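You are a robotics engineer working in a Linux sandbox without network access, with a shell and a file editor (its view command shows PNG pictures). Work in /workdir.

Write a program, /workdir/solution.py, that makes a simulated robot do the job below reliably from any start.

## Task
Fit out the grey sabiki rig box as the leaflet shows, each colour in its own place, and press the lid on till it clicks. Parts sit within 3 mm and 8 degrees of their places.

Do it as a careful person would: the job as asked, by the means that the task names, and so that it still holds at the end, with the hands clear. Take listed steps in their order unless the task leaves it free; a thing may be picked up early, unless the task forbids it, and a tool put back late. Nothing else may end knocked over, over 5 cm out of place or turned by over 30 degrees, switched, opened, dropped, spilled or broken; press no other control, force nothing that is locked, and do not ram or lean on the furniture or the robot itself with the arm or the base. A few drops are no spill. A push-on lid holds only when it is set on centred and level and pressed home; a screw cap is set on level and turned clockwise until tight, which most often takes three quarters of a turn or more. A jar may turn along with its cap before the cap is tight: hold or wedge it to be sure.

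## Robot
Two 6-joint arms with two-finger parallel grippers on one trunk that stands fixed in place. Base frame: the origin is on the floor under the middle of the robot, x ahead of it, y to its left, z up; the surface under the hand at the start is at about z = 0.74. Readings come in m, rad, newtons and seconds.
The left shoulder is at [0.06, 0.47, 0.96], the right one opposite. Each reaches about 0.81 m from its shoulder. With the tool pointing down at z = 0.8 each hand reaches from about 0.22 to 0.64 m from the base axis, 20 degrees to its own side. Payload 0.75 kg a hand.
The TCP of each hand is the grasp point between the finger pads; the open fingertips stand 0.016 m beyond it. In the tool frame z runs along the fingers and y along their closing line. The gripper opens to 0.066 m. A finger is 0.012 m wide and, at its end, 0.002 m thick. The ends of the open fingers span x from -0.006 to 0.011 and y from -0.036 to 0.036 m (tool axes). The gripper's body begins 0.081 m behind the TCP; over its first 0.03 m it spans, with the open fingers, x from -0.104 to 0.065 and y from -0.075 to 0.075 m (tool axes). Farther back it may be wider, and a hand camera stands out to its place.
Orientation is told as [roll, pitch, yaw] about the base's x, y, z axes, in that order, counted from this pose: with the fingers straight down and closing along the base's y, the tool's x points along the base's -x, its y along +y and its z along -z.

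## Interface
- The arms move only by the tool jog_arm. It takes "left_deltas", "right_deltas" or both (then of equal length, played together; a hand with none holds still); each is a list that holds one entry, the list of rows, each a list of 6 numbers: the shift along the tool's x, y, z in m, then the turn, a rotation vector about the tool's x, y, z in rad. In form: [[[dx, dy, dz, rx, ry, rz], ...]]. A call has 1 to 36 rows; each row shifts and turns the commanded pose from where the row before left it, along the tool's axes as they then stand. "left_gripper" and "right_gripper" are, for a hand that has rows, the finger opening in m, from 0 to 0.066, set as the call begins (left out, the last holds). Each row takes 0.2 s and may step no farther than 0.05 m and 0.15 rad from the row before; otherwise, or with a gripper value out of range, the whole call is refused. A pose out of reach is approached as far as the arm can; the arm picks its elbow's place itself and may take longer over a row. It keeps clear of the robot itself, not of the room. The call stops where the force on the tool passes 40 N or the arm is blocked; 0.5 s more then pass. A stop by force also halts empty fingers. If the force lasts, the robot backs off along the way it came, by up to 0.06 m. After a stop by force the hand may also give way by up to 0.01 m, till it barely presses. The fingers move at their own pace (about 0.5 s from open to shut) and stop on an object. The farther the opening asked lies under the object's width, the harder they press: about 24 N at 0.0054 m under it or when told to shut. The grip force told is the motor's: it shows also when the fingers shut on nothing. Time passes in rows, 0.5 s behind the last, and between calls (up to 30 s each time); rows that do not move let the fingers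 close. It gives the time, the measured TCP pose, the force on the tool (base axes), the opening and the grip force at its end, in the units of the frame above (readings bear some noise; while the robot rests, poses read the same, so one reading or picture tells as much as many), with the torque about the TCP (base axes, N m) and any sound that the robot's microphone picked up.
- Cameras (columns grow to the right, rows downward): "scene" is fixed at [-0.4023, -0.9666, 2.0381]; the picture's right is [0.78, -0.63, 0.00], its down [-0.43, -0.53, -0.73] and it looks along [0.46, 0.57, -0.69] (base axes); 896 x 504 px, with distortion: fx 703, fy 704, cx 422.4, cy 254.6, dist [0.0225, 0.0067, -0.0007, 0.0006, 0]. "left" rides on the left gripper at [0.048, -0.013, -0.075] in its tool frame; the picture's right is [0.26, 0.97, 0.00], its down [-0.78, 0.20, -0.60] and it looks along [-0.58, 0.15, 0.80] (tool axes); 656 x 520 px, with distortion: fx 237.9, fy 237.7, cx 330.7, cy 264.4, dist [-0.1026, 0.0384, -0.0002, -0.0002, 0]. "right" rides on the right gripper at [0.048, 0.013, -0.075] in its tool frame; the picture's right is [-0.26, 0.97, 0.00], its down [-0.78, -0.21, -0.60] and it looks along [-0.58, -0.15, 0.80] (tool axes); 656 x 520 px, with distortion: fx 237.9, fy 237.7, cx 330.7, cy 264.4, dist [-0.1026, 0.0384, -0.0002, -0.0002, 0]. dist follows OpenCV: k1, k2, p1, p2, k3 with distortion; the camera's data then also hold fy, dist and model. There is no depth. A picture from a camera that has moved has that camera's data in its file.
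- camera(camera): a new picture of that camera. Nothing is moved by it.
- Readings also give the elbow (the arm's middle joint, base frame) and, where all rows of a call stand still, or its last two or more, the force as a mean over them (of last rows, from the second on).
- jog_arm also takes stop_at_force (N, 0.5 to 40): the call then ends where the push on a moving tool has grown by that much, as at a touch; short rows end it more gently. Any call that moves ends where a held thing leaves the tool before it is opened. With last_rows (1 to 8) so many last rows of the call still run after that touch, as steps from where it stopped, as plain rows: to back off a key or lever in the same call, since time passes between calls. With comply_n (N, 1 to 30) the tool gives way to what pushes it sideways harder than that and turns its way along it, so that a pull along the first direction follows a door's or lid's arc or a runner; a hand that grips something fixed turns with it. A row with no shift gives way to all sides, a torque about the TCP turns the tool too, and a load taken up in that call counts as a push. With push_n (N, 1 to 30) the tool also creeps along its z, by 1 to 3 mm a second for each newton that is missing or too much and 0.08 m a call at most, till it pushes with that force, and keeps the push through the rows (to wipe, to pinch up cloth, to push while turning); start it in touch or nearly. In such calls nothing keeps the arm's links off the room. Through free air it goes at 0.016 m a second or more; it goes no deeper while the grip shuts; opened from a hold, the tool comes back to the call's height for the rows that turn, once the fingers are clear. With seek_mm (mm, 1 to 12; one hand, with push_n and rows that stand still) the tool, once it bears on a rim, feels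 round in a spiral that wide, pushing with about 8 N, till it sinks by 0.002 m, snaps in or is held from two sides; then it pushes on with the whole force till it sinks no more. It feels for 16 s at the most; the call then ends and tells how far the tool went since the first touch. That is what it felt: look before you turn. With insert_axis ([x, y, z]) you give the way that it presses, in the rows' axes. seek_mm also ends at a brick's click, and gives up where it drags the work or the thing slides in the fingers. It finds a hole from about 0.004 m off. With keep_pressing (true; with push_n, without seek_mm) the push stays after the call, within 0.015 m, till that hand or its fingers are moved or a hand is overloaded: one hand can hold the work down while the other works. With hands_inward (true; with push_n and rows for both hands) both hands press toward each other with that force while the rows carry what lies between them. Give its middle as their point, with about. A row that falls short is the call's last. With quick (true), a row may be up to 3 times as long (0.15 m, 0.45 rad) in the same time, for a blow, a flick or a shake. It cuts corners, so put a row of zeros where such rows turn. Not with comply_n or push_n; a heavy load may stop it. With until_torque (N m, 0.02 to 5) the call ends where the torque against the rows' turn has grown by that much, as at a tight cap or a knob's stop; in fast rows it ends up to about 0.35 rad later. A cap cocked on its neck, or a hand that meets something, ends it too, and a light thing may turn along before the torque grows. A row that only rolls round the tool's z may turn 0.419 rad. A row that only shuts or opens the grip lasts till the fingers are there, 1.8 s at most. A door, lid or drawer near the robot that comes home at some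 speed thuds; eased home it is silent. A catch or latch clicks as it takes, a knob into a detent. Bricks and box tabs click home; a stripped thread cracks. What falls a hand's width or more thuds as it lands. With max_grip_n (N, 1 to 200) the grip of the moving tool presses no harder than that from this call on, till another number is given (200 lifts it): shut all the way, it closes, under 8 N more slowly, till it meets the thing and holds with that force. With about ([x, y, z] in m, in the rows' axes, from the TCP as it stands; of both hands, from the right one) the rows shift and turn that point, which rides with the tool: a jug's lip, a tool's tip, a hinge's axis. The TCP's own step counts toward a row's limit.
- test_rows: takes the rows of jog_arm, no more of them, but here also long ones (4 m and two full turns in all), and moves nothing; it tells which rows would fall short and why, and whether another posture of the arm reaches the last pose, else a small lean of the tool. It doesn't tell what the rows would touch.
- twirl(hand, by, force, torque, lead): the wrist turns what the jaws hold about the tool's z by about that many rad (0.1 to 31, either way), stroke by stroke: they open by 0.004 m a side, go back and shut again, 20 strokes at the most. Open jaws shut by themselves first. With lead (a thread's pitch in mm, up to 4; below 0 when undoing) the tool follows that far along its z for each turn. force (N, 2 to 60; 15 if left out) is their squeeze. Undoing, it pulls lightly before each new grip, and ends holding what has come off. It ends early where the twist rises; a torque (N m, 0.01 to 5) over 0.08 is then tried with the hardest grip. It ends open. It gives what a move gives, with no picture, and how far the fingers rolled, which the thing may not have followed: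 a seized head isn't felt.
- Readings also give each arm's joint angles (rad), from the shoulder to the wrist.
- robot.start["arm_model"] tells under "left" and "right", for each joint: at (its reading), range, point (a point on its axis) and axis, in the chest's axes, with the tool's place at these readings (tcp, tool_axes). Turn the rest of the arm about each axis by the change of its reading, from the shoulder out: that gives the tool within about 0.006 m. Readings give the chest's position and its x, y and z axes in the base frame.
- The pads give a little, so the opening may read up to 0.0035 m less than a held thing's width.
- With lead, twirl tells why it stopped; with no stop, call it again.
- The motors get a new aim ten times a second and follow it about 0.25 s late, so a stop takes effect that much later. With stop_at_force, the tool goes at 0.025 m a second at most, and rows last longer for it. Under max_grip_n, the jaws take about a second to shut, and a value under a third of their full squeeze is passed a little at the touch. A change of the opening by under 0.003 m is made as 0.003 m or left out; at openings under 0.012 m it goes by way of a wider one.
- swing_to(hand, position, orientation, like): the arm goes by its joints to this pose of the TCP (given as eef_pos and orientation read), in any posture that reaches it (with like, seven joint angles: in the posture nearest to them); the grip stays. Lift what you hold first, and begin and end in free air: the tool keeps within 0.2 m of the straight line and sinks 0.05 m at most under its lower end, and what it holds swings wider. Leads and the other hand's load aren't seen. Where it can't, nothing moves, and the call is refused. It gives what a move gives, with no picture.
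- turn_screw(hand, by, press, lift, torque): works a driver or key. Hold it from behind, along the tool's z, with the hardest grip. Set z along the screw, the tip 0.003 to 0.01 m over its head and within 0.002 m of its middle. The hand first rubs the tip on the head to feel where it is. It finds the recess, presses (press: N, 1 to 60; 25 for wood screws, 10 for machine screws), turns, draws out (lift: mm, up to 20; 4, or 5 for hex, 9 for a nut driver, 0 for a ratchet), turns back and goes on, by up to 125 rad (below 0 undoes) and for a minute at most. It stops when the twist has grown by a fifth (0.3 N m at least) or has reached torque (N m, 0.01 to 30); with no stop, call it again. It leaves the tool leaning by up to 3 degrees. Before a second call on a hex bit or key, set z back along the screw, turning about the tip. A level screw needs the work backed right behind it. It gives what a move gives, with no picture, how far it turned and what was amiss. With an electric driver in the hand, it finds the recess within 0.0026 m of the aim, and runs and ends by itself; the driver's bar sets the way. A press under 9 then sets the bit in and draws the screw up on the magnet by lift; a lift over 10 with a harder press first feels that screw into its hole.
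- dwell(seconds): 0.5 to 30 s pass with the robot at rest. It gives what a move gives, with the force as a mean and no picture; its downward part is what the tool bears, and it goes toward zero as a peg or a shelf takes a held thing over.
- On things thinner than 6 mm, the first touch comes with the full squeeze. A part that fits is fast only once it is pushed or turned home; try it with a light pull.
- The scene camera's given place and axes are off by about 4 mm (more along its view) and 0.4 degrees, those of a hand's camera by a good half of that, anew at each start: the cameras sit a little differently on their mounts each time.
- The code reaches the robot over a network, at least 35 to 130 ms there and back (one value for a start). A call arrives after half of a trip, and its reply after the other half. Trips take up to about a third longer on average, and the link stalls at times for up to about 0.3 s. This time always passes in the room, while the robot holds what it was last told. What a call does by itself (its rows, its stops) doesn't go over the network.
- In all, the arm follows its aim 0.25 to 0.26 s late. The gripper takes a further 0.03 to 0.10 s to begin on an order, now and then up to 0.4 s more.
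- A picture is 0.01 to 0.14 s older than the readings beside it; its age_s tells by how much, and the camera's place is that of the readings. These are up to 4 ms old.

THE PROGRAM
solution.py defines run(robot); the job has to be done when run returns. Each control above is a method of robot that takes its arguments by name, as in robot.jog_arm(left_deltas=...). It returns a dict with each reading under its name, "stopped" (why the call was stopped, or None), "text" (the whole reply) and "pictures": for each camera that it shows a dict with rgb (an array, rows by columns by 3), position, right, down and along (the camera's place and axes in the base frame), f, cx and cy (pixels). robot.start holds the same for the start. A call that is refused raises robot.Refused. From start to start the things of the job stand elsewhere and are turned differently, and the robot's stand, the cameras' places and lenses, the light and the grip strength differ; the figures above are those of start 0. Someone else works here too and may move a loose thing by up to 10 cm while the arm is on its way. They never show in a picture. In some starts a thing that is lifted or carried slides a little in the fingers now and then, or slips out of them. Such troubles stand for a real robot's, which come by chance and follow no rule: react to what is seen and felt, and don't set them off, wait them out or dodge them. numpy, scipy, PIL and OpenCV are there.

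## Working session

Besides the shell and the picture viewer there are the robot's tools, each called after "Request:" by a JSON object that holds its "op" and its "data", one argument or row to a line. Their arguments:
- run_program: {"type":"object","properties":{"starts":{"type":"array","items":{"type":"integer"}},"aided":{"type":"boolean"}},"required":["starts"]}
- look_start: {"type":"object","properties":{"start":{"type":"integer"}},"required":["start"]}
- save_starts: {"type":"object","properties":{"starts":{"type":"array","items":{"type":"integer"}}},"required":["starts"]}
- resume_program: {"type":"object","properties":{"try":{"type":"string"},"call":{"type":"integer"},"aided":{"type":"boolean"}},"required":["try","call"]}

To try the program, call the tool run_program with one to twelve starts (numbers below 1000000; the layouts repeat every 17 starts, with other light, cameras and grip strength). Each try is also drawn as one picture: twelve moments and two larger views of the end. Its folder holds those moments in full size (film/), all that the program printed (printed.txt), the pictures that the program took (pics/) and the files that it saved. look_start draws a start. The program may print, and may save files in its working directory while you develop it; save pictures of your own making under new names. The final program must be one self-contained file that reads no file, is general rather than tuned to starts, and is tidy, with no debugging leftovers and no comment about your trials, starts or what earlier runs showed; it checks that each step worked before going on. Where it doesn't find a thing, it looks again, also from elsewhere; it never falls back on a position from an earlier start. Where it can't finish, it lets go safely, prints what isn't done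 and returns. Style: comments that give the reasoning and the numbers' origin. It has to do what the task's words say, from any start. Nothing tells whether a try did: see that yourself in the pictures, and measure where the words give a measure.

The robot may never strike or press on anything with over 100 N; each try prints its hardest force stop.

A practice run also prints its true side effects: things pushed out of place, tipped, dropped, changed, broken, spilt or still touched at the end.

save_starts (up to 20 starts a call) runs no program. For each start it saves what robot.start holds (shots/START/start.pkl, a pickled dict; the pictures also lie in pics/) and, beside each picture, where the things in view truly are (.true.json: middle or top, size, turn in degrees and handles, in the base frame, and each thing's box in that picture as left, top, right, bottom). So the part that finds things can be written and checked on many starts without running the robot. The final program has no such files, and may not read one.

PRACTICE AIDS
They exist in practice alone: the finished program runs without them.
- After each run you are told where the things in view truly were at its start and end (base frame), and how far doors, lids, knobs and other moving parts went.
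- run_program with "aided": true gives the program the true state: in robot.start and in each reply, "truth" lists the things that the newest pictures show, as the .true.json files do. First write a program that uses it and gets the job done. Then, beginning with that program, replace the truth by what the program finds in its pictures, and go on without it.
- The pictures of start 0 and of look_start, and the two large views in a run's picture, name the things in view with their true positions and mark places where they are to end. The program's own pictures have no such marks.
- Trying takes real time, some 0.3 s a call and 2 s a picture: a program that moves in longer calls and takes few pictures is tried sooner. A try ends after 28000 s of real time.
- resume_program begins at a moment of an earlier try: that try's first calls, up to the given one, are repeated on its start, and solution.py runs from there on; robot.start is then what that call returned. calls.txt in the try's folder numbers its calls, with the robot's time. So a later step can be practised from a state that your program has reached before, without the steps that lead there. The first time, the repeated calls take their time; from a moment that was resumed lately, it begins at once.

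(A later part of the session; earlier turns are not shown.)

```bash
cd /workdir && cat src/30_kit.py src/40_parts.py
```

```text
# ------------------------------------------------------------------ the kit
# Kit axes: the origin lies on the board under the middle of the box, y runs along the box
# to the robot's left, z is up. Sizes were measured in close pictures of the kit; colours
# are those of a level face in plain light, and only their ratios count.

BACKGROUND, TABLE, BOARD = (150, 140, 130), (122, 137, 112), (218, 172, 118)
GREY, WOOD, BRASS, WHITE = (98, 96, 93), (165, 114, 70), (215, 175, 95), (240, 235, 225)

TABLE_Z, FLOOR_Z, SHOULDER_Z, LIP_Z = -18, 4, 18, 24
BAY_X, DIVIDER_X, WINDER_X = -31.5, -11, 20         # the three rows of the box, front to back
SLOT_YS = range(90, -91, -30)
GROOVE_YS, RING_YS = (6, -71), (-16, -49)

# Where the board's holders keep the parts that are not loose.
STAND_X, STAND_YS = -15, range(151, 356, 34)
STRIP_X, STRIP_YS = -155, {8: 270, 7: 190, 6: 310, 5: 230}      # by the sinker's radius
CLIP_X, CLIP_YS = -140, (-20, -65)
RAIL_X, RAIL_Y = 80, -250


def kit_shape():
    """The table, the board with its holders, and the empty box."""
    solids = [block((-245, 500), (-900, 700), (-40, TABLE_Z), TABLE, drawn=False),
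              block((-194.6, 104.4), (-379.3, 379.3), (TABLE_Z, 0), BOARD),
              block((-47, 47), (-108, 108), (0, FLOOR_Z), (62, 60, 58), drawn=False),
              block((STAND_X - 25, STAND_X + 25), (151, 355), (0, 0.1), (55, 42, 28), drawn=False),
              block((STRIP_X - 14.2, STRIP_X + 14.2), (170, 330), (0, 12), WOOD, shade=0.55)]
    solids += [spot(r + 1.3, (STRIP_X, y), 12, (50, 35, 25)) for r, y in STRIP_YS.items()]
    for y in RING_YS:
        solids += [lathe([(14.2, FLOOR_Z), (14.2, 14.5)], GREY, (BAY_X, y), shade=0.25),
                   spot(11.9, (BAY_X, y), 14.5, (45, 45, 44))]

    def add(colour, xs, ys, zs):
        solids.append(block(xs, ys, zs, colour, shade=0.35 if colour == GREY else 0.5))

    for s in (-1, 1):
        def band(middle, near, far):
            return middle + s * near, middle + s * far

        for x, y, zs in ((53.5, 114.5, (0, SHOULDER_Z)), (50, 111, (SHOULDER_Z, LIP_Z))):
            add(GREY, band(0, 47, x), (-y, y), zs)
            add(GREY, (-x, x), band(0, 108, y), zs)
        add(GREY, (-47, -16), band(0, 105, 108), (FLOOR_Z, 16))
        add(GREY, band(DIVIDER_X, 2.9, 4.9), (-108, 108), (FLOOR_Z, 10))
        for y in SLOT_YS:
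            add(GREY, (-6, 47), band(y, 8.9, 11), (FLOOR_Z, 20))
        for y in GROOVE_YS:
            add(GREY, (-47, -16), band(y, 2.9, 4.9), (FLOOR_Z, 16))
        add(WOOD, band(0, 54.4, 65.9), (-25, 25), (0, 9))
        add(WOOD, (-25, 25), band(0, 115.5, 127), (0, 9))
        for e in (-1, 1):
            add(GREY, band(DIVIDER_X, 2.9, 4.9), (e * 104, e * 108), (FLOOR_Z, LIP_Z))
            solids += [spot(3, (s * 60.1, e * 16), 9, BRASS), spot(3, (e * 16, s * 121.2), 9, BRASS)]
            add(WOOD, band(RAIL_X, 2.2, 8), (RAIL_Y + e * 65, RAIL_Y + e * 95), (0, 12))
        add(WOOD, band(STAND_X, 25.4, 33.1), (137.2, 369.4), (0, 13.8))
        for y in STAND_YS:
            add(WOOD, (STAND_X - 25.4, STAND_X + 25.4), band(y, 9.4, 13.2), (0, 14))
        for y in CLIP_YS:
            add(WOOD, (CLIP_X - 17, CLIP_X + 17), band(y, 1.8, 8), (0, 12))
    return Shape(solids)


# ------------------------------------------------------------------ the parts
# A part's own axes have their origin in its middle and lie along the kit's once it is in place.

PAD = np.array([3.8, 0, 11])        # tool axes: the middle of a fingertip's last 10 mm
FULL_GRIP = 200


def spins(axis, count):
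    result = np.tile(np.eye(4), (count, 1, 1))
    result[:, :3, :3] = Rotation.from_rotvec(np.outer(np.arange(count) * 2 * np.pi / count, axis)).as_matrix()
    return result


def products(first, second):
    return (first[:, None] @ second).reshape(-1, 4, 4)


def step(x=0, y=0, z=0, about_x=0, about_y=0):
    return np.array([x, y, z, about_x * DEG, about_y * DEG, 0])


class Berth:
    """A pose to set a part down in, this deep under its rim, with the way there as steps from that pose.

    The first step is lined up by camera in free air; on the later ones the part may touch walls.
    """

    def __init__(self, where, depth, way=None):
        self.pose, self.depth = where, depth
        self.way = way or [step(z=z) for z in (depth + 2.5, depth - 4.5) if z > 1.5] + [step(z=-0.5)]

    def at(self, where):
        return Berth(where, self.depth, self.way)

    def down_to(self, height):
        """The way, ended at this height."""
        way = np.array(self.way)
        end = np.array([np.interp(-height, -way[:, 2], column) for column in way.T])
        return [point for point in way if point[2] > height + 1.2] + [end]


class Part(Body):
    """One thing of the kit: its shape, how it can be held and lie, and where it belongs."""

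    def __init__(self, name, solids, berth, holds, turns=(), axis=None, homes=(), squeeze=FULL_GRIP, spare=0):
        super().__init__(Shape(solids), None)
        self.name, self.berth, self.axis, self.homes = name, berth, axis, list(homes)
        self.colour = solids[0].colour
        # What to look for it by: each key is a colour and the corners of the patches that have it.
        self.keys = [(self.colour, [np.vstack([solid.corners[::len(solid.corners) // 16 or 1] for solid in solids
                                               if (solid.colour == self.colour).all()])])]
        self.squeeze = squeeze          # N
        self.spare = spare              # mm it may be let fall when the fingers have no room at the very bottom
        self.relays = list(homes)       # where it can wait upright for another grip
        self.host = None                # the part that it sits in
        self.least_score = 0.3          # the share of its edges that has to show
        self.label = None               # what is printed on its sides along x, at 2 px a millimetre
        self.half = np.abs(self.shape.corners).max(0)

        # Twins are the turns that leave the part looking the same.
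        flips = np.eye(4)[None]
        for flip in turns:
            flips = products(flips, spins(flip, 2))
        self.twins = flips if axis is None else products(flips, spins(axis, 24))
        self.fine_twins = flips if axis is None else products(flips, spins(axis, 360))

        # A hold is a pad point, a closing line, a width and a cost; the hand may come from any side of it.
        grips = []
        for point, closing, _, _ in holds:
            first = pose(axes=np.c_[np.cross(Z, closing), closing, -Z] if closing[2] == 0 else np.c_[Y, Z, X])
            grips.append(pose(point) @ products(spins(closing, 48) @ first, spins(Z, 2)) @ pose(-PAD))
        self.grips = np.concatenate(grips)
        self.widths, self.grip_costs = np.repeat([hold[2:] for hold in holds], 96, axis=0).T

    @property
    def place(self):
        return self.berth.pose if self.host is None else self.host.pose @ self.berth.pose

    def twin_nearest(self, target, where):
        twins = target @ self.fine_twins
        return twins[np.einsum("nij,ij->n", twins[:, :3, :3], where[:3, :3]).argmax()]

    def error(self, where, target):
        """Distance (mm) and angle (degrees) from a target."""
        off = difference(where, self.twin_nearest(target, where))
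        return np.linalg.norm(off[:3]), np.linalg.norm(off[3:]) / DEG

    def distinct(self, poses):
        """The poses, less those that are twins of an earlier one."""
        found, twins = [], np.zeros((1, 9))
        for where in poses:
            if (twins @ where[:3, :3].ravel()).max() < 2.99:        # the trace of a turn by 6 degrees
                found.append(where)
                twins = np.vstack([twins, (where @ self.fine_twins)[:, :3, :3].reshape(-1, 9)])
        return found

    def look_alikes(self, where):
        """The poses on the same footing that fill the same space to 2 mm, this one first; none stands on its head."""
        cube = Rotation.create_group("O").as_matrix()
        others = [where @ pose(axes=axes) for axes in cube if np.abs(np.abs(axes) @ self.half - self.half).max() < 2]
        others = self.distinct([where] + [other for other in others if other[2, 2] > -0.5])
        return [raised(other, (np.abs(other[2, :3]) - np.abs(where[2, :3])) @ self.half) for other in others]

    def rests(self):
        """The poses in which it can lie on a level top at the origin, twins left out."""
        found = []
        for vector in (0 * X, X, -X, Y, -Y, 2 * X):
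            lying = turn(vector * np.pi / 2)
            up = lying[2, :3]
            footprint = np.sort(self.half[np.abs(up) < 0.5])
            height = -(self.shape.corners @ up).min()
            steady = footprint[0] > 0.2 * height and (height <= self.half.max() / 1.2 or up[2] > 0.5)
            if steady and not any((self.twins[:, :3, :3] @ up @ other[2, :3]).max() > 0.99 for other in found):
                found.append(raised(lying, height))
        return found


def plate(half, colour):
    return block(*[(-h, h) for h in half], colour)


def level(degrees):
    return np.array([np.cos(degrees * DEG), np.sin(degrees * DEG), 0])


def in_front_row(y, half_height, room):
    """A berth between the front wall and the rail, for a part that has this much room each way along x.

    The wall stands 20 mm over the floor, the ribs across 12 mm and the rail 6 mm. So the part passes one rim
    at a time, keeping off the wall and the corners at first, and is then leant on the wall to pass the rail.
    """
    clear, lean, inward = 2.1 - room, 2.5 * room - 4, -y / 90
    return Berth(pose((BAY_X, y, FLOOR_Z + half_height)), 20,
                 [step(clear, inward, 22.5), step(clear, inward, 16), step(clear / 2, 0, 13.5), step(clear / 2, 0, 8.5),
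                  step(lean, 0, 7.2), step(lean, 0, 2.5), step(lean / 3, 0, -0.5)])


HOLES = {8: -31.5, 7: -9.5, 6: 12.5, 5: 34.5}       # the rack's holes along its length, by the sinker's radius
HOLE_DEPTH = 22


def make_rack():
    solids = [plate((14.9, 45.9, 15), (230, 194, 141))]
    solids += [spot(r + 0.9, (0, y), 15, (80, 63, 43)) for r, y in HOLES.items()]
    holds = [((0, y, z), X, 29.8, cost + abs(y) / 60) for y in (0, -15, 15) for z, cost in ((10.5, 0), (0, 0.5))]
    rack = Part("sinker rack", solids, in_front_row(58, 15, 0.6), holds, spare=4)
    rack.least_score = 0.5
    # Its wood is hardly told from the board's, but its holes are.
    rack.keys.insert(0, (solids[1].colour, [hole.corners[24::2] for hole in solids[1:]]))
    return rack


def make_sinker(radius, rack):
    solids = [lathe([(radius, -21.5), (radius, 12.5), (radius / 2, 16.5)], (105, 98, 95))]
    holds = [((0, 0, z), level(a), 2 * radius, cost) for a in range(0, 180, 15) for z, cost in ((8.5, 0), (0, 0.5))]
    berth = Berth(pose((0, HOLES[radius], 15 - HOLE_DEPTH + 21.5)), HOLE_DEPTH)
    sinker = Part(f"{2 * radius} mm sinker", solids, berth, holds, axis=Z, spare=4,
                  homes=[Berth(pose((STRIP_X, STRIP_YS[radius], 3 + 21.5)), 9)])
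    sinker.host = rack
    return sinker


def make_long_divider():
    # Its length leaves 0.6 mm at each end. So it goes in tipped: the low end first, with room
    # to spare, and the other follows while the first is kept against its wall.
    berth = Berth(pose((DIVIDER_X, 0, FLOOR_Z + 16)), 20,
                  [step(y=-1.8, z=26.5, about_x=-2.2), step(y=-1.8, z=19.8, about_x=-2.2),
                   step(y=2.4, z=19, about_x=-2.2), step(y=2.2, z=13), step(y=1, z=2), step(z=-0.5)])
    holds = [((0, y, 9), X, 3, abs(y) / 60) for y in range(-60, 61, 15)]
    return Part("long divider", [plate((1.5, 107.4, 16), WHITE)], berth, holds, turns=(Z, X),
                homes=[Berth(pose((RAIL_X, RAIL_Y, 16)), 12)])


def make_short_divider(groove_y, clip_y):
    holds = [((0, 0, 12.5), Y, 3, 0), ((0, 0, 12.5), X, 29.8, 2)]
    return Part("short divider", [plate((14.9, 1.5, 17), WHITE)], in_front_row(groove_y, 17, 0.6), holds, turns=(Z, X),
                homes=[Berth(pose((CLIP_X, clip_y, 17)), 12)], spare=9)


# The word on the carton, 36 x 13 mm. It reads from the bottom up, and nothing else tells the top from the bottom.
SNAPS = (" ####  ## ###   ####  ######  #### ",
         "## ### ######   ####  ## ### ## ###",
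         "####   ######  ###### ###### ####  ",
         "  #### ######  ###### #####    ####",
         "## ### ## ###  ###### ###    ## ###",
         " ####  ## ### ### ### ###     #### ")


def make_carton():
    holds = [((0, 0, z), closing, width, cost) for closing, width in ((X, 28.4), (Y, 26.5))
             for z, cost in ((16.5, 0), (0, 0.3))] + [((0, 0, 0), Z, 48, 1)]
    carton = Part("snap carton", [plate((14.2, 13.25, 24), (135, 85, 60))], in_front_row(-90.5, 24, 1.3),
                  holds, turns=(Z,), squeeze=8)
    carton.label = cv2.resize((np.array([list(row) for row in SNAPS]) == "#").astype(np.float32), (72, 26))
    return carton


def make_tube(name, colour, y):
    solids = [lathe([(10.75, -23.2), (10.75, 12.5)], colour), lathe([(11.35, 12.5), (11.35, 23.2)], colour)]
    holds = [((0, 0, z), level(a), width, cost) for a in range(0, 180, 15)
             for z, width, cost in ((18, 22.2, 0), (0, 21, 0.3))] + [((0, 0, 0), Z, 46.4, 1)]
    return Part(f"{name} bead tube", solids, Berth(pose((BAY_X, y, FLOOR_Z + 23.2)), 10.5), holds, axis=Z, squeeze=15)


WINDERS = {"red": (190, 45, 40), "orange": (235, 115, 40), "yellow": (225, 190, 45), "green": (50, 135, 65),
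           "teal": (25, 130, 130), "blue": (40, 85, 165), "purple": (115, 65, 160)}     # in the leaflet's order


def make_winder(name, slot_y):
    """A winder's own z is its axis, which lies along the box."""
    on_edge = rotation(X * np.pi / 2)
    solids = [lathe([(26.5, 2.2 * s), (26.5, 7.5 * s)], WINDERS[name], facets=48) for s in (-1, 1)]
    solids += [lathe([(25.9, -2.2), (25.9, 2.2)], (185, 180, 160)), lathe([(10.2, -7.55), (10.2, 7.55)], (215, 200, 180))]
    slots = {y: Berth(pose((WINDER_X, y, FLOOR_Z + 26.5), on_edge), 16) for y in SLOT_YS}
    holds = [(17 * level(a), Z, 15, 0) for a in range(0, 360, 30)]
    holds += [((0, 0, 0), level(a), 53, 1) for a in range(0, 180, 15)]
    winder = Part(f"{name} winder", solids, slots[slot_y], holds, turns=(X,), axis=Z,
                  homes=[Berth(pose((STAND_X, y, 26.2), on_edge), 14) for y in STAND_YS])
    winder.relays += slots.values()
    return winder


def make_lid():
    solids = [block((-6.3, 6.3), (-39.4, 39.4), (23, 39), (95, 90, 88)), plate((53.4, 114.2, 23), (190, 165, 140))]
    holds = [((0, y, 32), X, 12.6, abs(y) / 40) for y in range(-30, 31, 10)]
    return Part("lid", solids, Berth(pose((0, 0, SHOULDER_Z + 23)), LIP_Z - SHOULDER_Z), holds, turns=(Z,))


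def leaflet_steps():
    """The parts, in the groups and the order of the leaflet's steps 2 to 8."""
    rack = make_rack()
    return [[rack],
            [make_sinker(radius, rack) for radius in HOLES],
            [make_long_divider()],
            [make_short_divider(*ys) for ys in zip(GROOVE_YS, CLIP_YS)],
            [make_carton(), make_tube("pink", (240, 130, 155), RING_YS[1]), make_tube("green", (130, 205, 70), RING_YS[0])],
            # The far slots first: their winders change hands in a middle slot, which has to be free for that.
            [make_winder(*pair) for pair in zip(WINDERS, SLOT_YS)][::-1],
            [make_lid()]]


# The leaflet: an A3 card that leans back by 29.5 degrees, with its lower edge at the origin.
EASEL = Shape([Solid([[(x + dx, y, z) for dx, y in ((0, -210), (0, 210), (3, 210), (3, -210))]
                      for x, z in ((0, 0), (149, 263))], (250, 240, 225))])
```

```bash
cd /workdir && cat src/50_arm.py src/60_plan.py
```

```text
# ------------------------------------------------------------------ the arms

JOINTS = [0, 1, 3, 4, 5, 6]         # the third of the seven readings belongs to no joint


def about(axis, angles):
    """Rotation matrices about a coordinate axis (0, 1, 2) for an array of angles."""
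    i, j = (axis + 1) % 3, (axis + 2) % 3
    result = np.zeros(np.shape(angles) + (3, 3))
    result[..., axis, axis] = 1
    result[..., i, i] = result[..., j, j] = np.cos(angles)
    result[..., j, i], result[..., i, j] = np.sin(angles), -np.sin(angles)
    return result


class Linkage:
    """The arm as its readings take it to be: waist, shoulder, elbow and a three-axis wrist."""

    def __init__(self, start, side):
        model = start["arm_model"][side]
        shoulder, elbow, wrist, tcp = 1000 * np.array([model["point"][i] for i in (1, 3, 5)] + [model["tcp"]])
        self.shoulder = shoulder + 1000 * np.array(start["chest position"])
        self.upper, self.fore, self.hand = np.linalg.norm([elbow - shoulder, wrist - elbow, tcp - wrist], axis=1)
        self.sense = np.sign(model["axis"][0][2])       # the left arm's rolling joints count the other way
        outward = about(2, self.sense * model["at"][0])[:, 0]
        self.crank = np.arctan2((elbow - shoulder) @ outward, (elbow - shoulder)[2]) - model["at"][1]
        self.limits = np.array(model["range"])[JOINTS].T

    def forward(self, q):
        q = np.moveaxis(q, -1, 0)
        waist = about(2, self.sense * q[0])
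        forearm = waist @ about(1, q[1] + q[2])
        axes = forearm @ about(2, self.sense * q[3]) @ about(1, q[4]) @ about(2, self.sense * q[5])
        result = np.tile(np.eye(4), q.shape[1:] + (1, 1))
        result[..., :3, :3] = axes
        result[..., :3, 3] = (self.shoulder + self.upper * (waist @ about(1, q[1] + self.crank))[..., 2]
                              + self.fore * forearm[..., 2] + self.hand * axes[..., 2])
        return result

    def reach(self, q):
        """How far out from the shoulder the wrist is."""
        return self.upper * np.sin(q[1] + self.crank) + self.fore * np.sin(q[1] + q[2])

    def joints(self, tools):
        """Joint angles with the elbow up; for a pose out of reach, those with the elbow nearly straight."""
        x, y, z = np.moveaxis(tools[..., :3, 3] - self.hand * tools[..., :3, 2] - self.shoulder, -1, 0)
        bend = np.arccos(((x * x + y * y + z * z - self.upper ** 2 - self.fore ** 2)
                          / (2 * self.upper * self.fore)).clip(-1, 0.985))
        waist = np.arctan2(y, x)
        lift = np.arctan2(np.hypot(x, y), z) - np.arctan2(self.fore * np.sin(bend), self.upper + self.fore * np.cos(bend))
        m = np.swapaxes(about(2, waist) @ about(1, lift + bend), -1, -2) @ tools[..., :3, :3]
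        return np.stack([self.sense * waist, lift - self.crank, bend + self.crank,
                         self.sense * np.arctan2(m[..., 1, 2], m[..., 0, 2]), np.arccos(m[..., 2, 2].clip(-1, 1)),
                         self.sense * np.arctan2(m[..., 2, 1], -m[..., 2, 0])], -1)


class Calibration:
    """Where the hand truly is in kit axes for given joint readings, learnt from the pictures.

    A Kalman filter holds 18 errors: of the arm's footing, of each joint's zero and of the hand on the wrist.
    """

    ENCODER = 0.45e-3       # rad; the joints read in steps of 1.5 mrad
    DRIFT = 0.25e-3         # rad per picture, for what the 18 errors do not explain

    def __init__(self, links, kit_in_base, q):
        self.links = links
        self.footing = inverse(kit_in_base) @ pose(links.shoulder)
        self.errors, self.cov = np.zeros(18), np.zeros((18, 18))
        # The hand is degrees off in its bearing but only millimetres in its place, so at a usual
        # posture the errors cancel, except for the 12 mm to which the scene camera finds the kit.
        cancel = np.eye(18)
        cancel[:3, 3:] = -self._linear(q)[0][:3, 3:]
        root = cancel * np.r_[[12.0] * 3, [0.015] * 3, [0.04] * 6, [3.0] * 3, [0.01] * 3]
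        self.cov = self.doubt = root @ root.T

    def _ends(self, errors):
        return nudged(self.footing, errors[:6]) @ pose(-self.links.shoulder), nudged(np.eye(4), errors[12:])

    def tool(self, q, errors=None):
        errors = self.errors if errors is None else errors
        foot, tip = self._ends(errors)
        return foot @ self.links.forward(q + errors[6:12]) @ tip

    def joints(self, tools):
        foot, tip = self._ends(self.errors)
        return self.links.joints(inverse(foot) @ tools @ inverse(tip)) - self.errors[6:12]

    def _linear(self, q):
        """The tool's derivatives by the errors, and the covariance of its pose."""
        now = self.tool(q)
        slopes = np.array([difference(self.tool(q, self.errors + 1e-5 * e), now) for e in np.eye(18)]).T / 1e-5
        by_joints = slopes[:, 6:12]
        return slopes, slopes @ self.cov @ slopes.T + self.ENCODER ** 2 * by_joints @ by_joints.T + spread(0.15, 0.03)

    def spread(self, q):
        return self._linear(q)[1]

    def learn(self, q, match):
        """Take over a match that was made with spread(q) as its prior."""
        slopes, prior = self._linear(q)
        gain = self.cov @ slopes.T @ np.linalg.inv(prior)
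        aim = nudged(self.tool(q), slopes @ gain @ difference(match.pose, self.tool(q)))
        self.errors = self.errors + gain @ difference(match.pose, self.tool(q))
        self.errors = self.errors + gain @ difference(aim, self.tool(q))        # what the linear step left over
        self.cov = self.cov - gain @ (prior - match.cov) @ gain.T
        self.cov[6:12, 6:12] += self.DRIFT ** 2 * np.eye(6)

    def loosen(self, share):
        self.cov = self.cov + share ** 2 * self.doubt


def finger_shape(side):
    """A finger in tool axes with its tip on y = 0, from its outline in the hand's camera.

    Only its outer part is plain enough to be matched; the rest just hides what lies behind it.
    """
    def ring(z, x0, x1, y0, y1):
        return [(x0, side * y0, z), (x1, side * y0, z), (x1, side * y1, z), (x0, side * y1, z)]

    waist = ring(-18, -13.3, 15.6, 3.2, 15.6)
    return Shape([Solid([ring(15.7, -1.2, 8.8, 0, 1.1), waist], (0, 0, 0)),
                  Solid([waist, ring(-52, -26, 23, 6.5, 31)], (0, 0, 0), drawn=False),
                  Solid([ring(-38, -20, 19, 5.5, 26), ring(-50, -26, 28, 6, 33), ring(-85, -26, 28, 6, 33)],
                        (0, 0, 0), drawn=False)])


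FINGERS = {side: finger_shape(side) for side in (-1, 1)}
TIPS = np.array([(3.8, -8, 15.7), (3.8, 8, 15.7)])      # tool axes: two points between the fingertips
WIDE_OPEN = 66.0
TOOL_DOWN = np.diag([-1.0, 1.0, -1.0])


def eased(count):
    """Shares of a way that start and end gently."""
    share = np.arange(1, count + 1) / count
    return (share + share ** 2 * (3 - 2 * share)) / 2


def line(start, end, pace):
    """Poses on the straight way between two, about 'pace' mm apart."""
    way = difference(end, start)
    count = int(max(np.linalg.norm(way[:3]) / pace, np.linalg.norm(way[3:]) / 0.08)) + 1
    return [nudged(start, share * way) for share in np.arange(1, count + 1) / count]


class Load:
    """A part in the fingers, with its width between the pads and what the opening reads on it."""

    def __init__(self, part, where, width, gap):
        self.part, self.width, self.gap = part, width, gap
        self.seat = where       # tool axes: where it was gripped, or last seen to slide to
        self.pose = where       # and where the newest picture shows it


class Arm:
    """One arm, moved in kit axes in spite of its soft, sticky joints.

    A joint rests anywhere within its play of its command plus a sag, and trails by that play when it moves.
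    So commands lead by the play. The figures are from step tests; the sag is learnt further at each landing.
    """

    PLAY = 1e-3 * np.array([2.2, 0, 6.5, 3.5, 3.5, 3])
    SAG = 1e-3 * np.array([0, 4.5, 10, 0, -1.5, -1.5])
    BY_REACH = 1e-3 * np.array([0, 0.035, 0, 0, 0, 0])      # per mm: the shoulder bears more, the farther out
    ROLLING = np.array([True, False, False, True, False, True])
    DROP = 10           # mm of descent, after which every joint that takes part has used up its play

    def __init__(self, robot, side):
        self.robot, self.side = robot, side
        self.links, self.calibration = Linkage(robot.start, side), None
        # Parked, the hand hangs over its own end of the board, out of the other's way.
        self.parked = self.links.joints(pose((300, 330 if side == "left" else -330, 1000), TOOL_DOWN))
        self.sag, self.lesson = self.SAG.copy(), None
        self.way = np.zeros(6)      # which way each joint was last driven
        self.read(robot.start)
        self.aim, self.aim_known = self.links.forward(self.q), False        # the commanded pose, in the base frame
        told = pose(1000 * np.array(robot.start[side + "_eef_pos"]),
                    Rotation.from_euler("xyz", robot.start[side + "_orientation"]).as_matrix() @ TOOL_DOWN)
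        self.mount = inverse(told) @ View(robot.start["pictures"][side]).told
        self.load = None

    def read(self, reply):
        self.reply = reply
        self.q = np.array(reply[self.side + "_joint angles"])[JOINTS]
        self.gap = 1000 * reply[self.side + "_finger_gap"]

    @property
    def tool(self):
        return self.calibration.tool(self.q)

    def fingers(self, tool):
        return [Body(shape, tool @ pose(side * self.gap / 2 * Y)) for side, shape in FINGERS.items()]

    def carried(self, tool):
        """The fingers and what they hold."""
        return self.fingers(tool) + ([Body(self.load.part.shape, tool @ self.load.pose)] if self.load else [])

    def load_points(self):
        return carry(self.load.pose, self.load.part.shape.points[::4]) if self.load else np.zeros((0, 3))

    def swing(self, q):
        """Go to a posture by an absolute command, after which the commanded pose is known for sure."""
        aim = self.links.forward(q)
        angles = Rotation.from_matrix(aim[:3, :3] @ TOOL_DOWN).as_euler("xyz")
        self.read(self.robot.swing_to(hand=self.side, position=(aim[:3, 3] / 1000).tolist(),
                                      orientation=angles.tolist(), like=np.insert(q, 2, 0).tolist()))
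        self.aim, self.aim_known, self.lesson, self.way = aim, True, None, np.zeros(6)

    def lose_aim(self):
        self.aim, self.aim_known, self.way = self.links.forward(self.q - self._band(self.q)[0]), False, np.zeros(6)

    def send(self, aims, opening=None, **options):
        """Command these poses one after the other. Returns why the arm stopped short, or None."""
        rows = []
        for aim in aims:
            way = difference(aim, self.aim)
            for left in range(int(max(np.linalg.norm(way[:3]) / 49, np.linalg.norm(way[3:]) / 0.147)) + 1, 0, -1):
                shift, twist = difference(aim, self.aim).reshape(2, 3) @ self.aim[:3, :3] / left
                rows.append(np.r_[shift / 1000, twist].round(4))        # the robot takes four decimals
                self.aim = self.aim @ pose(1000 * rows[-1][:3], rotation(rows[-1][3:]))
        if opening is not None:
            options[self.side + "_gripper"] = float(np.clip(opening, 0, WIDE_OPEN)) / 1000
        for first in range(0, len(rows), 36):
            self.read(self.robot.jog_arm(**{self.side + "_deltas": [np.array(rows[first:first + 36]).tolist()]}, **options))
            if self.reply["stopped"]:
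                self.lose_aim()
                return self.reply["stopped"]
        return None

    def _band(self, q):
        """The joints' sag and play in a posture."""
        more = self.BY_REACH * self.links.reach(q)
        return self.sag + more, self.PLAY + more

    def _learn_sag(self):
        """Learn from the last landing. This waits till the next move, as a picture may tell the joints more finely."""
        if self.lesson is not None:
            sag, play = self._band(self.q)
            lag = self.q - self.links.joints(self.aim) - sag
            self.sag += 0.6 * np.where(self.lesson != 0, lag + self.lesson * play, lag - lag.clip(-play, play))
            self.lesson = None

    def follow(self, tools, learn=False, **options):
        """Go through these tool poses, one a row."""
        self._learn_sag()
        now = turned_at = self.q
        # A rolling joint is best commanded to the middle of its play, where the scatter does not move it.
        command = np.where(self.ROLLING, now - self.sag, self.links.joints(self.aim))
        aims, way = [], np.where(self.ROLLING, 0, self.way)
        for goal in self.calibration.joints(np.array(tools)):
            sag, play = self._band(goal)
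            onward = (goal - now) * way > 0
            moving = onward | (np.abs(goal - now) > 0.3 * play)     # turning round for less would only add error
            turned_at = np.where(moving & ~onward, now, turned_at)
            way, now = np.where(moving, np.sign(goal - now), way), np.where(moving, goal, now)
            command = np.where(moving, goal - sag + play * way, command)
            aims.append(self.links.forward(command))
        self.way = way
        stopped = self.send(aims + aims[-1:], **options)
        if learn and not stopped:
            self.lesson = way * (np.abs(now - turned_at) > 2e-3)
        return stopped

    def shift(self, goal, pace=6.0, **options):
        return self.follow(line(self.tool, goal, pace), **options)

    def land(self, goal, via=(), then=(), **options):
        """Come straight down on a pose, which is the one way to reach it within about half a millimetre."""
        above = raised(goal, self.DROP)
        path = list(via) + line(via[-1] if len(via) else self.tool, above, 12) + [above] + line(above, goal, 4)
        return self.follow(path + ([goal] + list(then) if len(then) else []), learn=not len(then), **options)

    def miss(self, goal, points):
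        """How far the points (tool axes) lie from where the goal has them: sideways at most, and their mean height."""
        off = carry(self.tool, points) - carry(goal, points)
        return np.linalg.norm(off[:, :2], axis=1).max(), off[:, 2].mean()

    def set_fingers(self, opening, **options):
        self._learn_sag()
        self.send([self.aim] * 2, opening, **options)
# ------------------------------------------------------------------ room for the hand

class Terrain:
    """The height of whatever stands on the table, on a grid of 1 mm in kit axes."""

    CORNER, SIZE = np.array([-320, -600]), (720, 1200)

    def __init__(self, bodies, base=None):
        self.heights = np.full(self.SIZE, TABLE_Z, np.float32) if base is None else base.heights.copy()
        self._grown = {}
        for body in bodies:
            for solid in body.shape.solids:
                self._add(solid, body.pose)

    def _add(self, solid, where):
        corners = carry(where, solid.corners)[:, :2] - self.CORNER
        low, high = np.floor(corners.min(0)).clip(0, self.SIZE).astype(int), np.ceil(corners.max(0) + 1).clip(0, self.SIZE).astype(int)
        x, y = np.ogrid[low[0]:high[0], low[1]:high[1]]
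        normals = solid.normals @ where[:3, :3].T
        offsets = solid.offsets + normals @ where[:3, 3] - normals[:, :2] @ self.CORNER
        top, bottom = np.full((x.size, y.size), np.inf), np.full((x.size, y.size), -np.inf)
        for (a, b, c), offset in zip(normals, offsets):
            # Steep faces are pushed out by a third of a cell, so that thin plates leave no gaps.
            limit = (offset + 0.3 * np.hypot(a, b) - a * x - b * y) / (c if abs(c) > 1e-6 else 1e-6)
            top, bottom = (top, np.maximum(bottom, limit)) if c < -1e-6 else (np.minimum(top, limit), bottom)
        patch = self.heights[low[0]:high[0], low[1]:high[1]]
        patch[:] = np.where(top > bottom, np.maximum(patch, top), patch)

    def grown(self, margin):
        if margin not in self._grown:
            offsets = np.arange(-int(margin), int(margin) + 1)
            disc = (np.hypot(*np.meshgrid(offsets, offsets)) <= margin).astype(np.uint8)
            self._grown[margin] = cv2.dilate(self.heights, disc)
        return self._grown[margin]

    def under(self, points, margin):
        """The greatest height within the margin of each point."""
        cells = np.rint(points[..., :2] - self.CORNER).astype(np.int32)
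        return self.grown(margin)[cells[..., 0].clip(0, self.SIZE[0] - 1), cells[..., 1].clip(0, self.SIZE[1] - 1)]

    def room(self, poses, points, margin):
        """For each pose, how far the points that it carries stay above the terrain."""
        placed = points.astype(np.float32) @ np.swapaxes(poses[:, :3, :3], 1, 2).astype(np.float32) + poses[:, None, :3, 3].astype(np.float32)
        return (placed[..., 2] - self.under(placed, margin)).min(1)


def finger_points(opening, width):
    """Points on both fingers when open, and on their tips when shut on this width."""
    points = []
    for back in (0, 2.5, 5, 8, 12, 17, 23, 30, 38, 47, 57, 68):
        xs = np.linspace(-1.2 - 0.36 * back, 8.8 + 0.2 * back + 6 * (back > 55), 4 + int(back > 10) + int(back > 25))
        points += [(x, opening / 2 + 1.1 + 0.43 * back, 15.7 - back) for x in xs]
        points += [(x, width / 2 + 0.1 * back + 0.5, 15.7 - back) for x in xs[[0, -1]]]
    return np.vstack([points, np.multiply(points, [1, -1, 1])])


def body_points():
    """Points on the gripper's body, within the robot's data and as the scene camera shows it.

    The fingers' rail is wide but shallow; the camera stands out in front and a narrow housing behind.
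    """
    points = [(x, y, z) for x, z in ((-32, -111), (-32, -81), (-16, -81), (0, -81), (16, -81), (32, -81), (32, -111))
              for y in np.linspace(-75, 75, 11)]
    points += [(x, y, z) for x, z in ((42, -74), (58, -66), (68, -76), (68, -95)) for y in np.linspace(-28, 28, 5)]
    points += [(x, y, z) for x, z in ((-62, -110), (-76, -104), (-90, -98), (-104, -92), (-110, -104), (-116, -118))
               for y in np.linspace(-24, 24, 4)]
    points += [(60 * np.cos(a), 60 * np.sin(a), z) for a in np.arange(12) * np.pi / 6 for z in (-150, -200, -240)]
    return np.array(points)


BODY_POINTS = body_points()

# From roomy to tight: the gap at each side of the part, the gap around the fingers, and a cost.
FITS = ((7, 5, 0), (5, 3.5, 0.1), (3.5, 2.5, 0.3), (2.5, 1.5, 0.7), (2, 0.9, 1.5))
TRAVEL_Z = 72       # above all that stands on the board; the lid's handle is the highest at 62


def opening_for(width, gap):
    return min(width + 2 * gap, WIDE_OPEN)


def posture_cost(arm, tools):
    q = arm.calibration.joints(tools)
    low, high = arm.links.limits
    allowed = ((q > low + 0.12) & (q < high - 0.12)).all(1) & (q[:, 2] > 0.55) & (q[:, 4] > 0.3)
    # Near a straight elbow or wrist, small moves of the hand need large ones of the joints.
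    cost = 4 * (0.9 - q[:, 2]).clip(0) ** 2 + 4 * (0.6 - q[:, 4]).clip(0) ** 2 + 0.02 * np.abs(q[:, 5])
    return np.where(allowed, cost, np.inf)


def rate(arm, terrain, tools, width, spare=0):
    """The cost of having the hand at each of these poses around a part, and the opening to use there."""
    cost = posture_cost(arm, tools) + 0.5 * (np.arccos(-tools[:, 2, 2].clip(-1, 1)) / (45 * DEG)) ** 2
    cost += 1.5 * (tools[:, 2, :3] @ arm.mount[:3, 2] + 0.75).clip(0) ** 2      # a camera that looks down sees best
    opening = np.zeros(len(tools))
    rows = np.flatnonzero(np.isfinite(cost))
    overhead = pose(40 * Z) @ tools[rows]
    room = terrain.room(tools[rows], BODY_POINTS, 9)
    cost[rows] += np.where((room > 3) & np.isfinite(posture_cost(arm, overhead)), (1 - room / 20).clip(0) ** 2, np.inf)
    rows = np.flatnonzero(np.isfinite(cost))
    for gap, margin, price in FITS:
        lifted = raised(np.eye(4), spare) @ tools[rows]
        fits = terrain.room(lifted, finger_points(opening_for(width, gap), width), margin) > 0.8
        cost[rows[fits]] += price
        opening[rows[fits]] = opening_for(width, gap)
        rows = rows[~fits]
    cost[rows] = np.inf
    return cost, opening


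def rate_grips(arm, terrain, part, poses, spare=0):
    """The cost of each of the part's grips (columns) at each of its poses (rows)."""
    cost = np.full((len(poses), len(part.grips)), np.inf)
    ups = poses[:, 2, :3]
    # The hand comes straight down, so the fingers have to close about level, and it leans 60 degrees at most.
    fair = (ups @ part.grips[:, :3, 2].T < -0.49) & (np.abs(ups @ part.grips[:, :3, 1].T) < 0.3) & clear_grips(part)
    for width in np.unique(part.widths):
        rows, columns = np.nonzero(fair & (part.widths == width))
        if len(rows):
            tools = poses[rows] @ part.grips[columns]
            keys = np.rint(tools[:, :3].reshape(-1, 12) * np.tile([200, 200, 200, 5], 3) + 0.123) @ np.sqrt(np.arange(2, 14) + 0.37)
            _, firsts, copies = np.unique(keys, return_index=True, return_inverse=True)
            cost[rows, columns] = rate(arm, terrain, tools[firsts], width, spare)[0][copies] + part.grip_costs[columns] / 2
    return cost


@functools.cache
def clear_grips(part):
    """Which grips keep the gripper's body 4 mm off the part itself."""
    points = BODY_POINTS @ np.swapaxes(part.grips[:, :3, :3], 1, 2) + part.grips[:, None, :3, 3]
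    low, high = part.shape.corners.min(0) - 4, part.shape.corners.max(0) + 4
    near = ((points > low) & (points < high)).all(-1)
    inside = np.zeros_like(near)
    for solid in part.shape.solids:
        inside[near] |= (points[near] @ solid.normals.T - solid.offsets < 4).all(-1)
    return ~inside.any(1)


class Route:
    """The cheapest way of a part to its place: with one grip, or set down and taken anew up to twice."""

    REGRIP = 2.0

    def __init__(self, part, arms, terrain):
        self.part, self.arms, self.terrain = part, arms, terrain
        self.berths = [part.berth.at(where) for where in part.place @ part.twins]
        # A part from a holder keeps the bearing that it has there, which is the leaflet's.
        self.to_go = np.where(np.arange(len(self.berths)) > 0, 0.4 * bool(part.homes), 0.0)
        self.finals = len(self.berths)
        self.placing = self._rate(self.berths, part.spare)
        self.widened = False

    def _rate(self, berths, spare):
        poses = np.array([berth.pose for berth in berths])
        return np.array([rate_grips(arm, self.terrain, self.part, poses, spare) for arm in self.arms])

    def _free_spots(self):
        """The four roomiest spots on the bare board."""
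        bare = cv2.distanceTransform((np.abs(self.terrain.heights) < 0.5).astype(np.uint8), cv2.DIST_L2, 5)
        for _ in range(4):
            cell = np.unravel_index(bare.argmax(), bare.shape)
            yield np.r_[cell + Terrain.CORNER, 0], bare[cell]
            cv2.circle(bare, (int(cell[1]), int(cell[0])), 80, 0, -1)

    def _add_stops(self):
        part, stops = self.part, []
        for berth in part.relays:
            if self.terrain.under(berth.pose[:3, 3], 0) < berth.pose[2, 3] - 8:     # no other part sits there
                stops += [berth.at(where) for where in berth.pose @ part.twins]
        if not part.relays or part.host is not None:
            for spot_at, room in self._free_spots():
                stops += [Berth(pose(spot_at) @ spin @ rest, 0) for rest in part.rests() for spin in spins(Z, 24)
                          if np.linalg.norm((rest[:3, :3] @ part.half)[:2]) + 5 < room]
        self.widened = True
        if not stops:
            return
        costs = self._rate(stops, 0)
        self.berths += stops
        self.placing = np.concatenate([self.placing, costs], 1)
        self.to_go = np.r_[self.to_go, np.full(len(stops), np.inf)]
        for _ in range(2):
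            self.to_go[self.finals:] = self.REGRIP + (costs + self._onward()[:, None]).min((0, 2))

    def _onward(self):
        """For each arm and grip, the cost of all that follows the pick."""
        return (self.placing + self.to_go[:, None]).min(1)

    def pick(self, favoured=None):
        """The arm and the number of the grip to take the part with from where it is now, or None."""
        cost = self._rate([Berth(self.part.pose, 0)], 0)[:, 0]
        if favoured is not None:
            cost[self.arms.index(favoured[0]), favoured[1]] -= 0.5
        if (cost + self._onward()).min() > self.REGRIP + 0.5 and not self.widened:
            self._add_stops()
        total = cost + self._onward()
        arm, grip = np.unravel_index(total.argmin(), total.shape)
        self.cost = total.min()
        return (self.arms[arm], grip) if np.isfinite(total.min()) else None

    def berth_for(self, arm):
        """The berth to bring the part to as it sits in the hand, and whether that is its place; or None."""
        tools = np.array([berth.pose for berth in self.berths]) @ inverse(arm.load.pose)
        total = self.to_go.copy()
        for rows, spare in ((slice(self.finals), self.part.spare), (slice(self.finals, None), 0)):
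            total[rows] += rate(arm, self.terrain, tools[rows], arm.load.width, spare)[0]
        total[(tools[:, 2, 2] > -0.45) | (np.abs(tools[:, 2, 1]) > 0.3)] = np.inf
        if np.isfinite(total.min()):
            return self.berths[total.argmin()], total.argmin() < self.finals
        if not self.widened:
            self._add_stops()
            return self.berth_for(arm)
        return None
```

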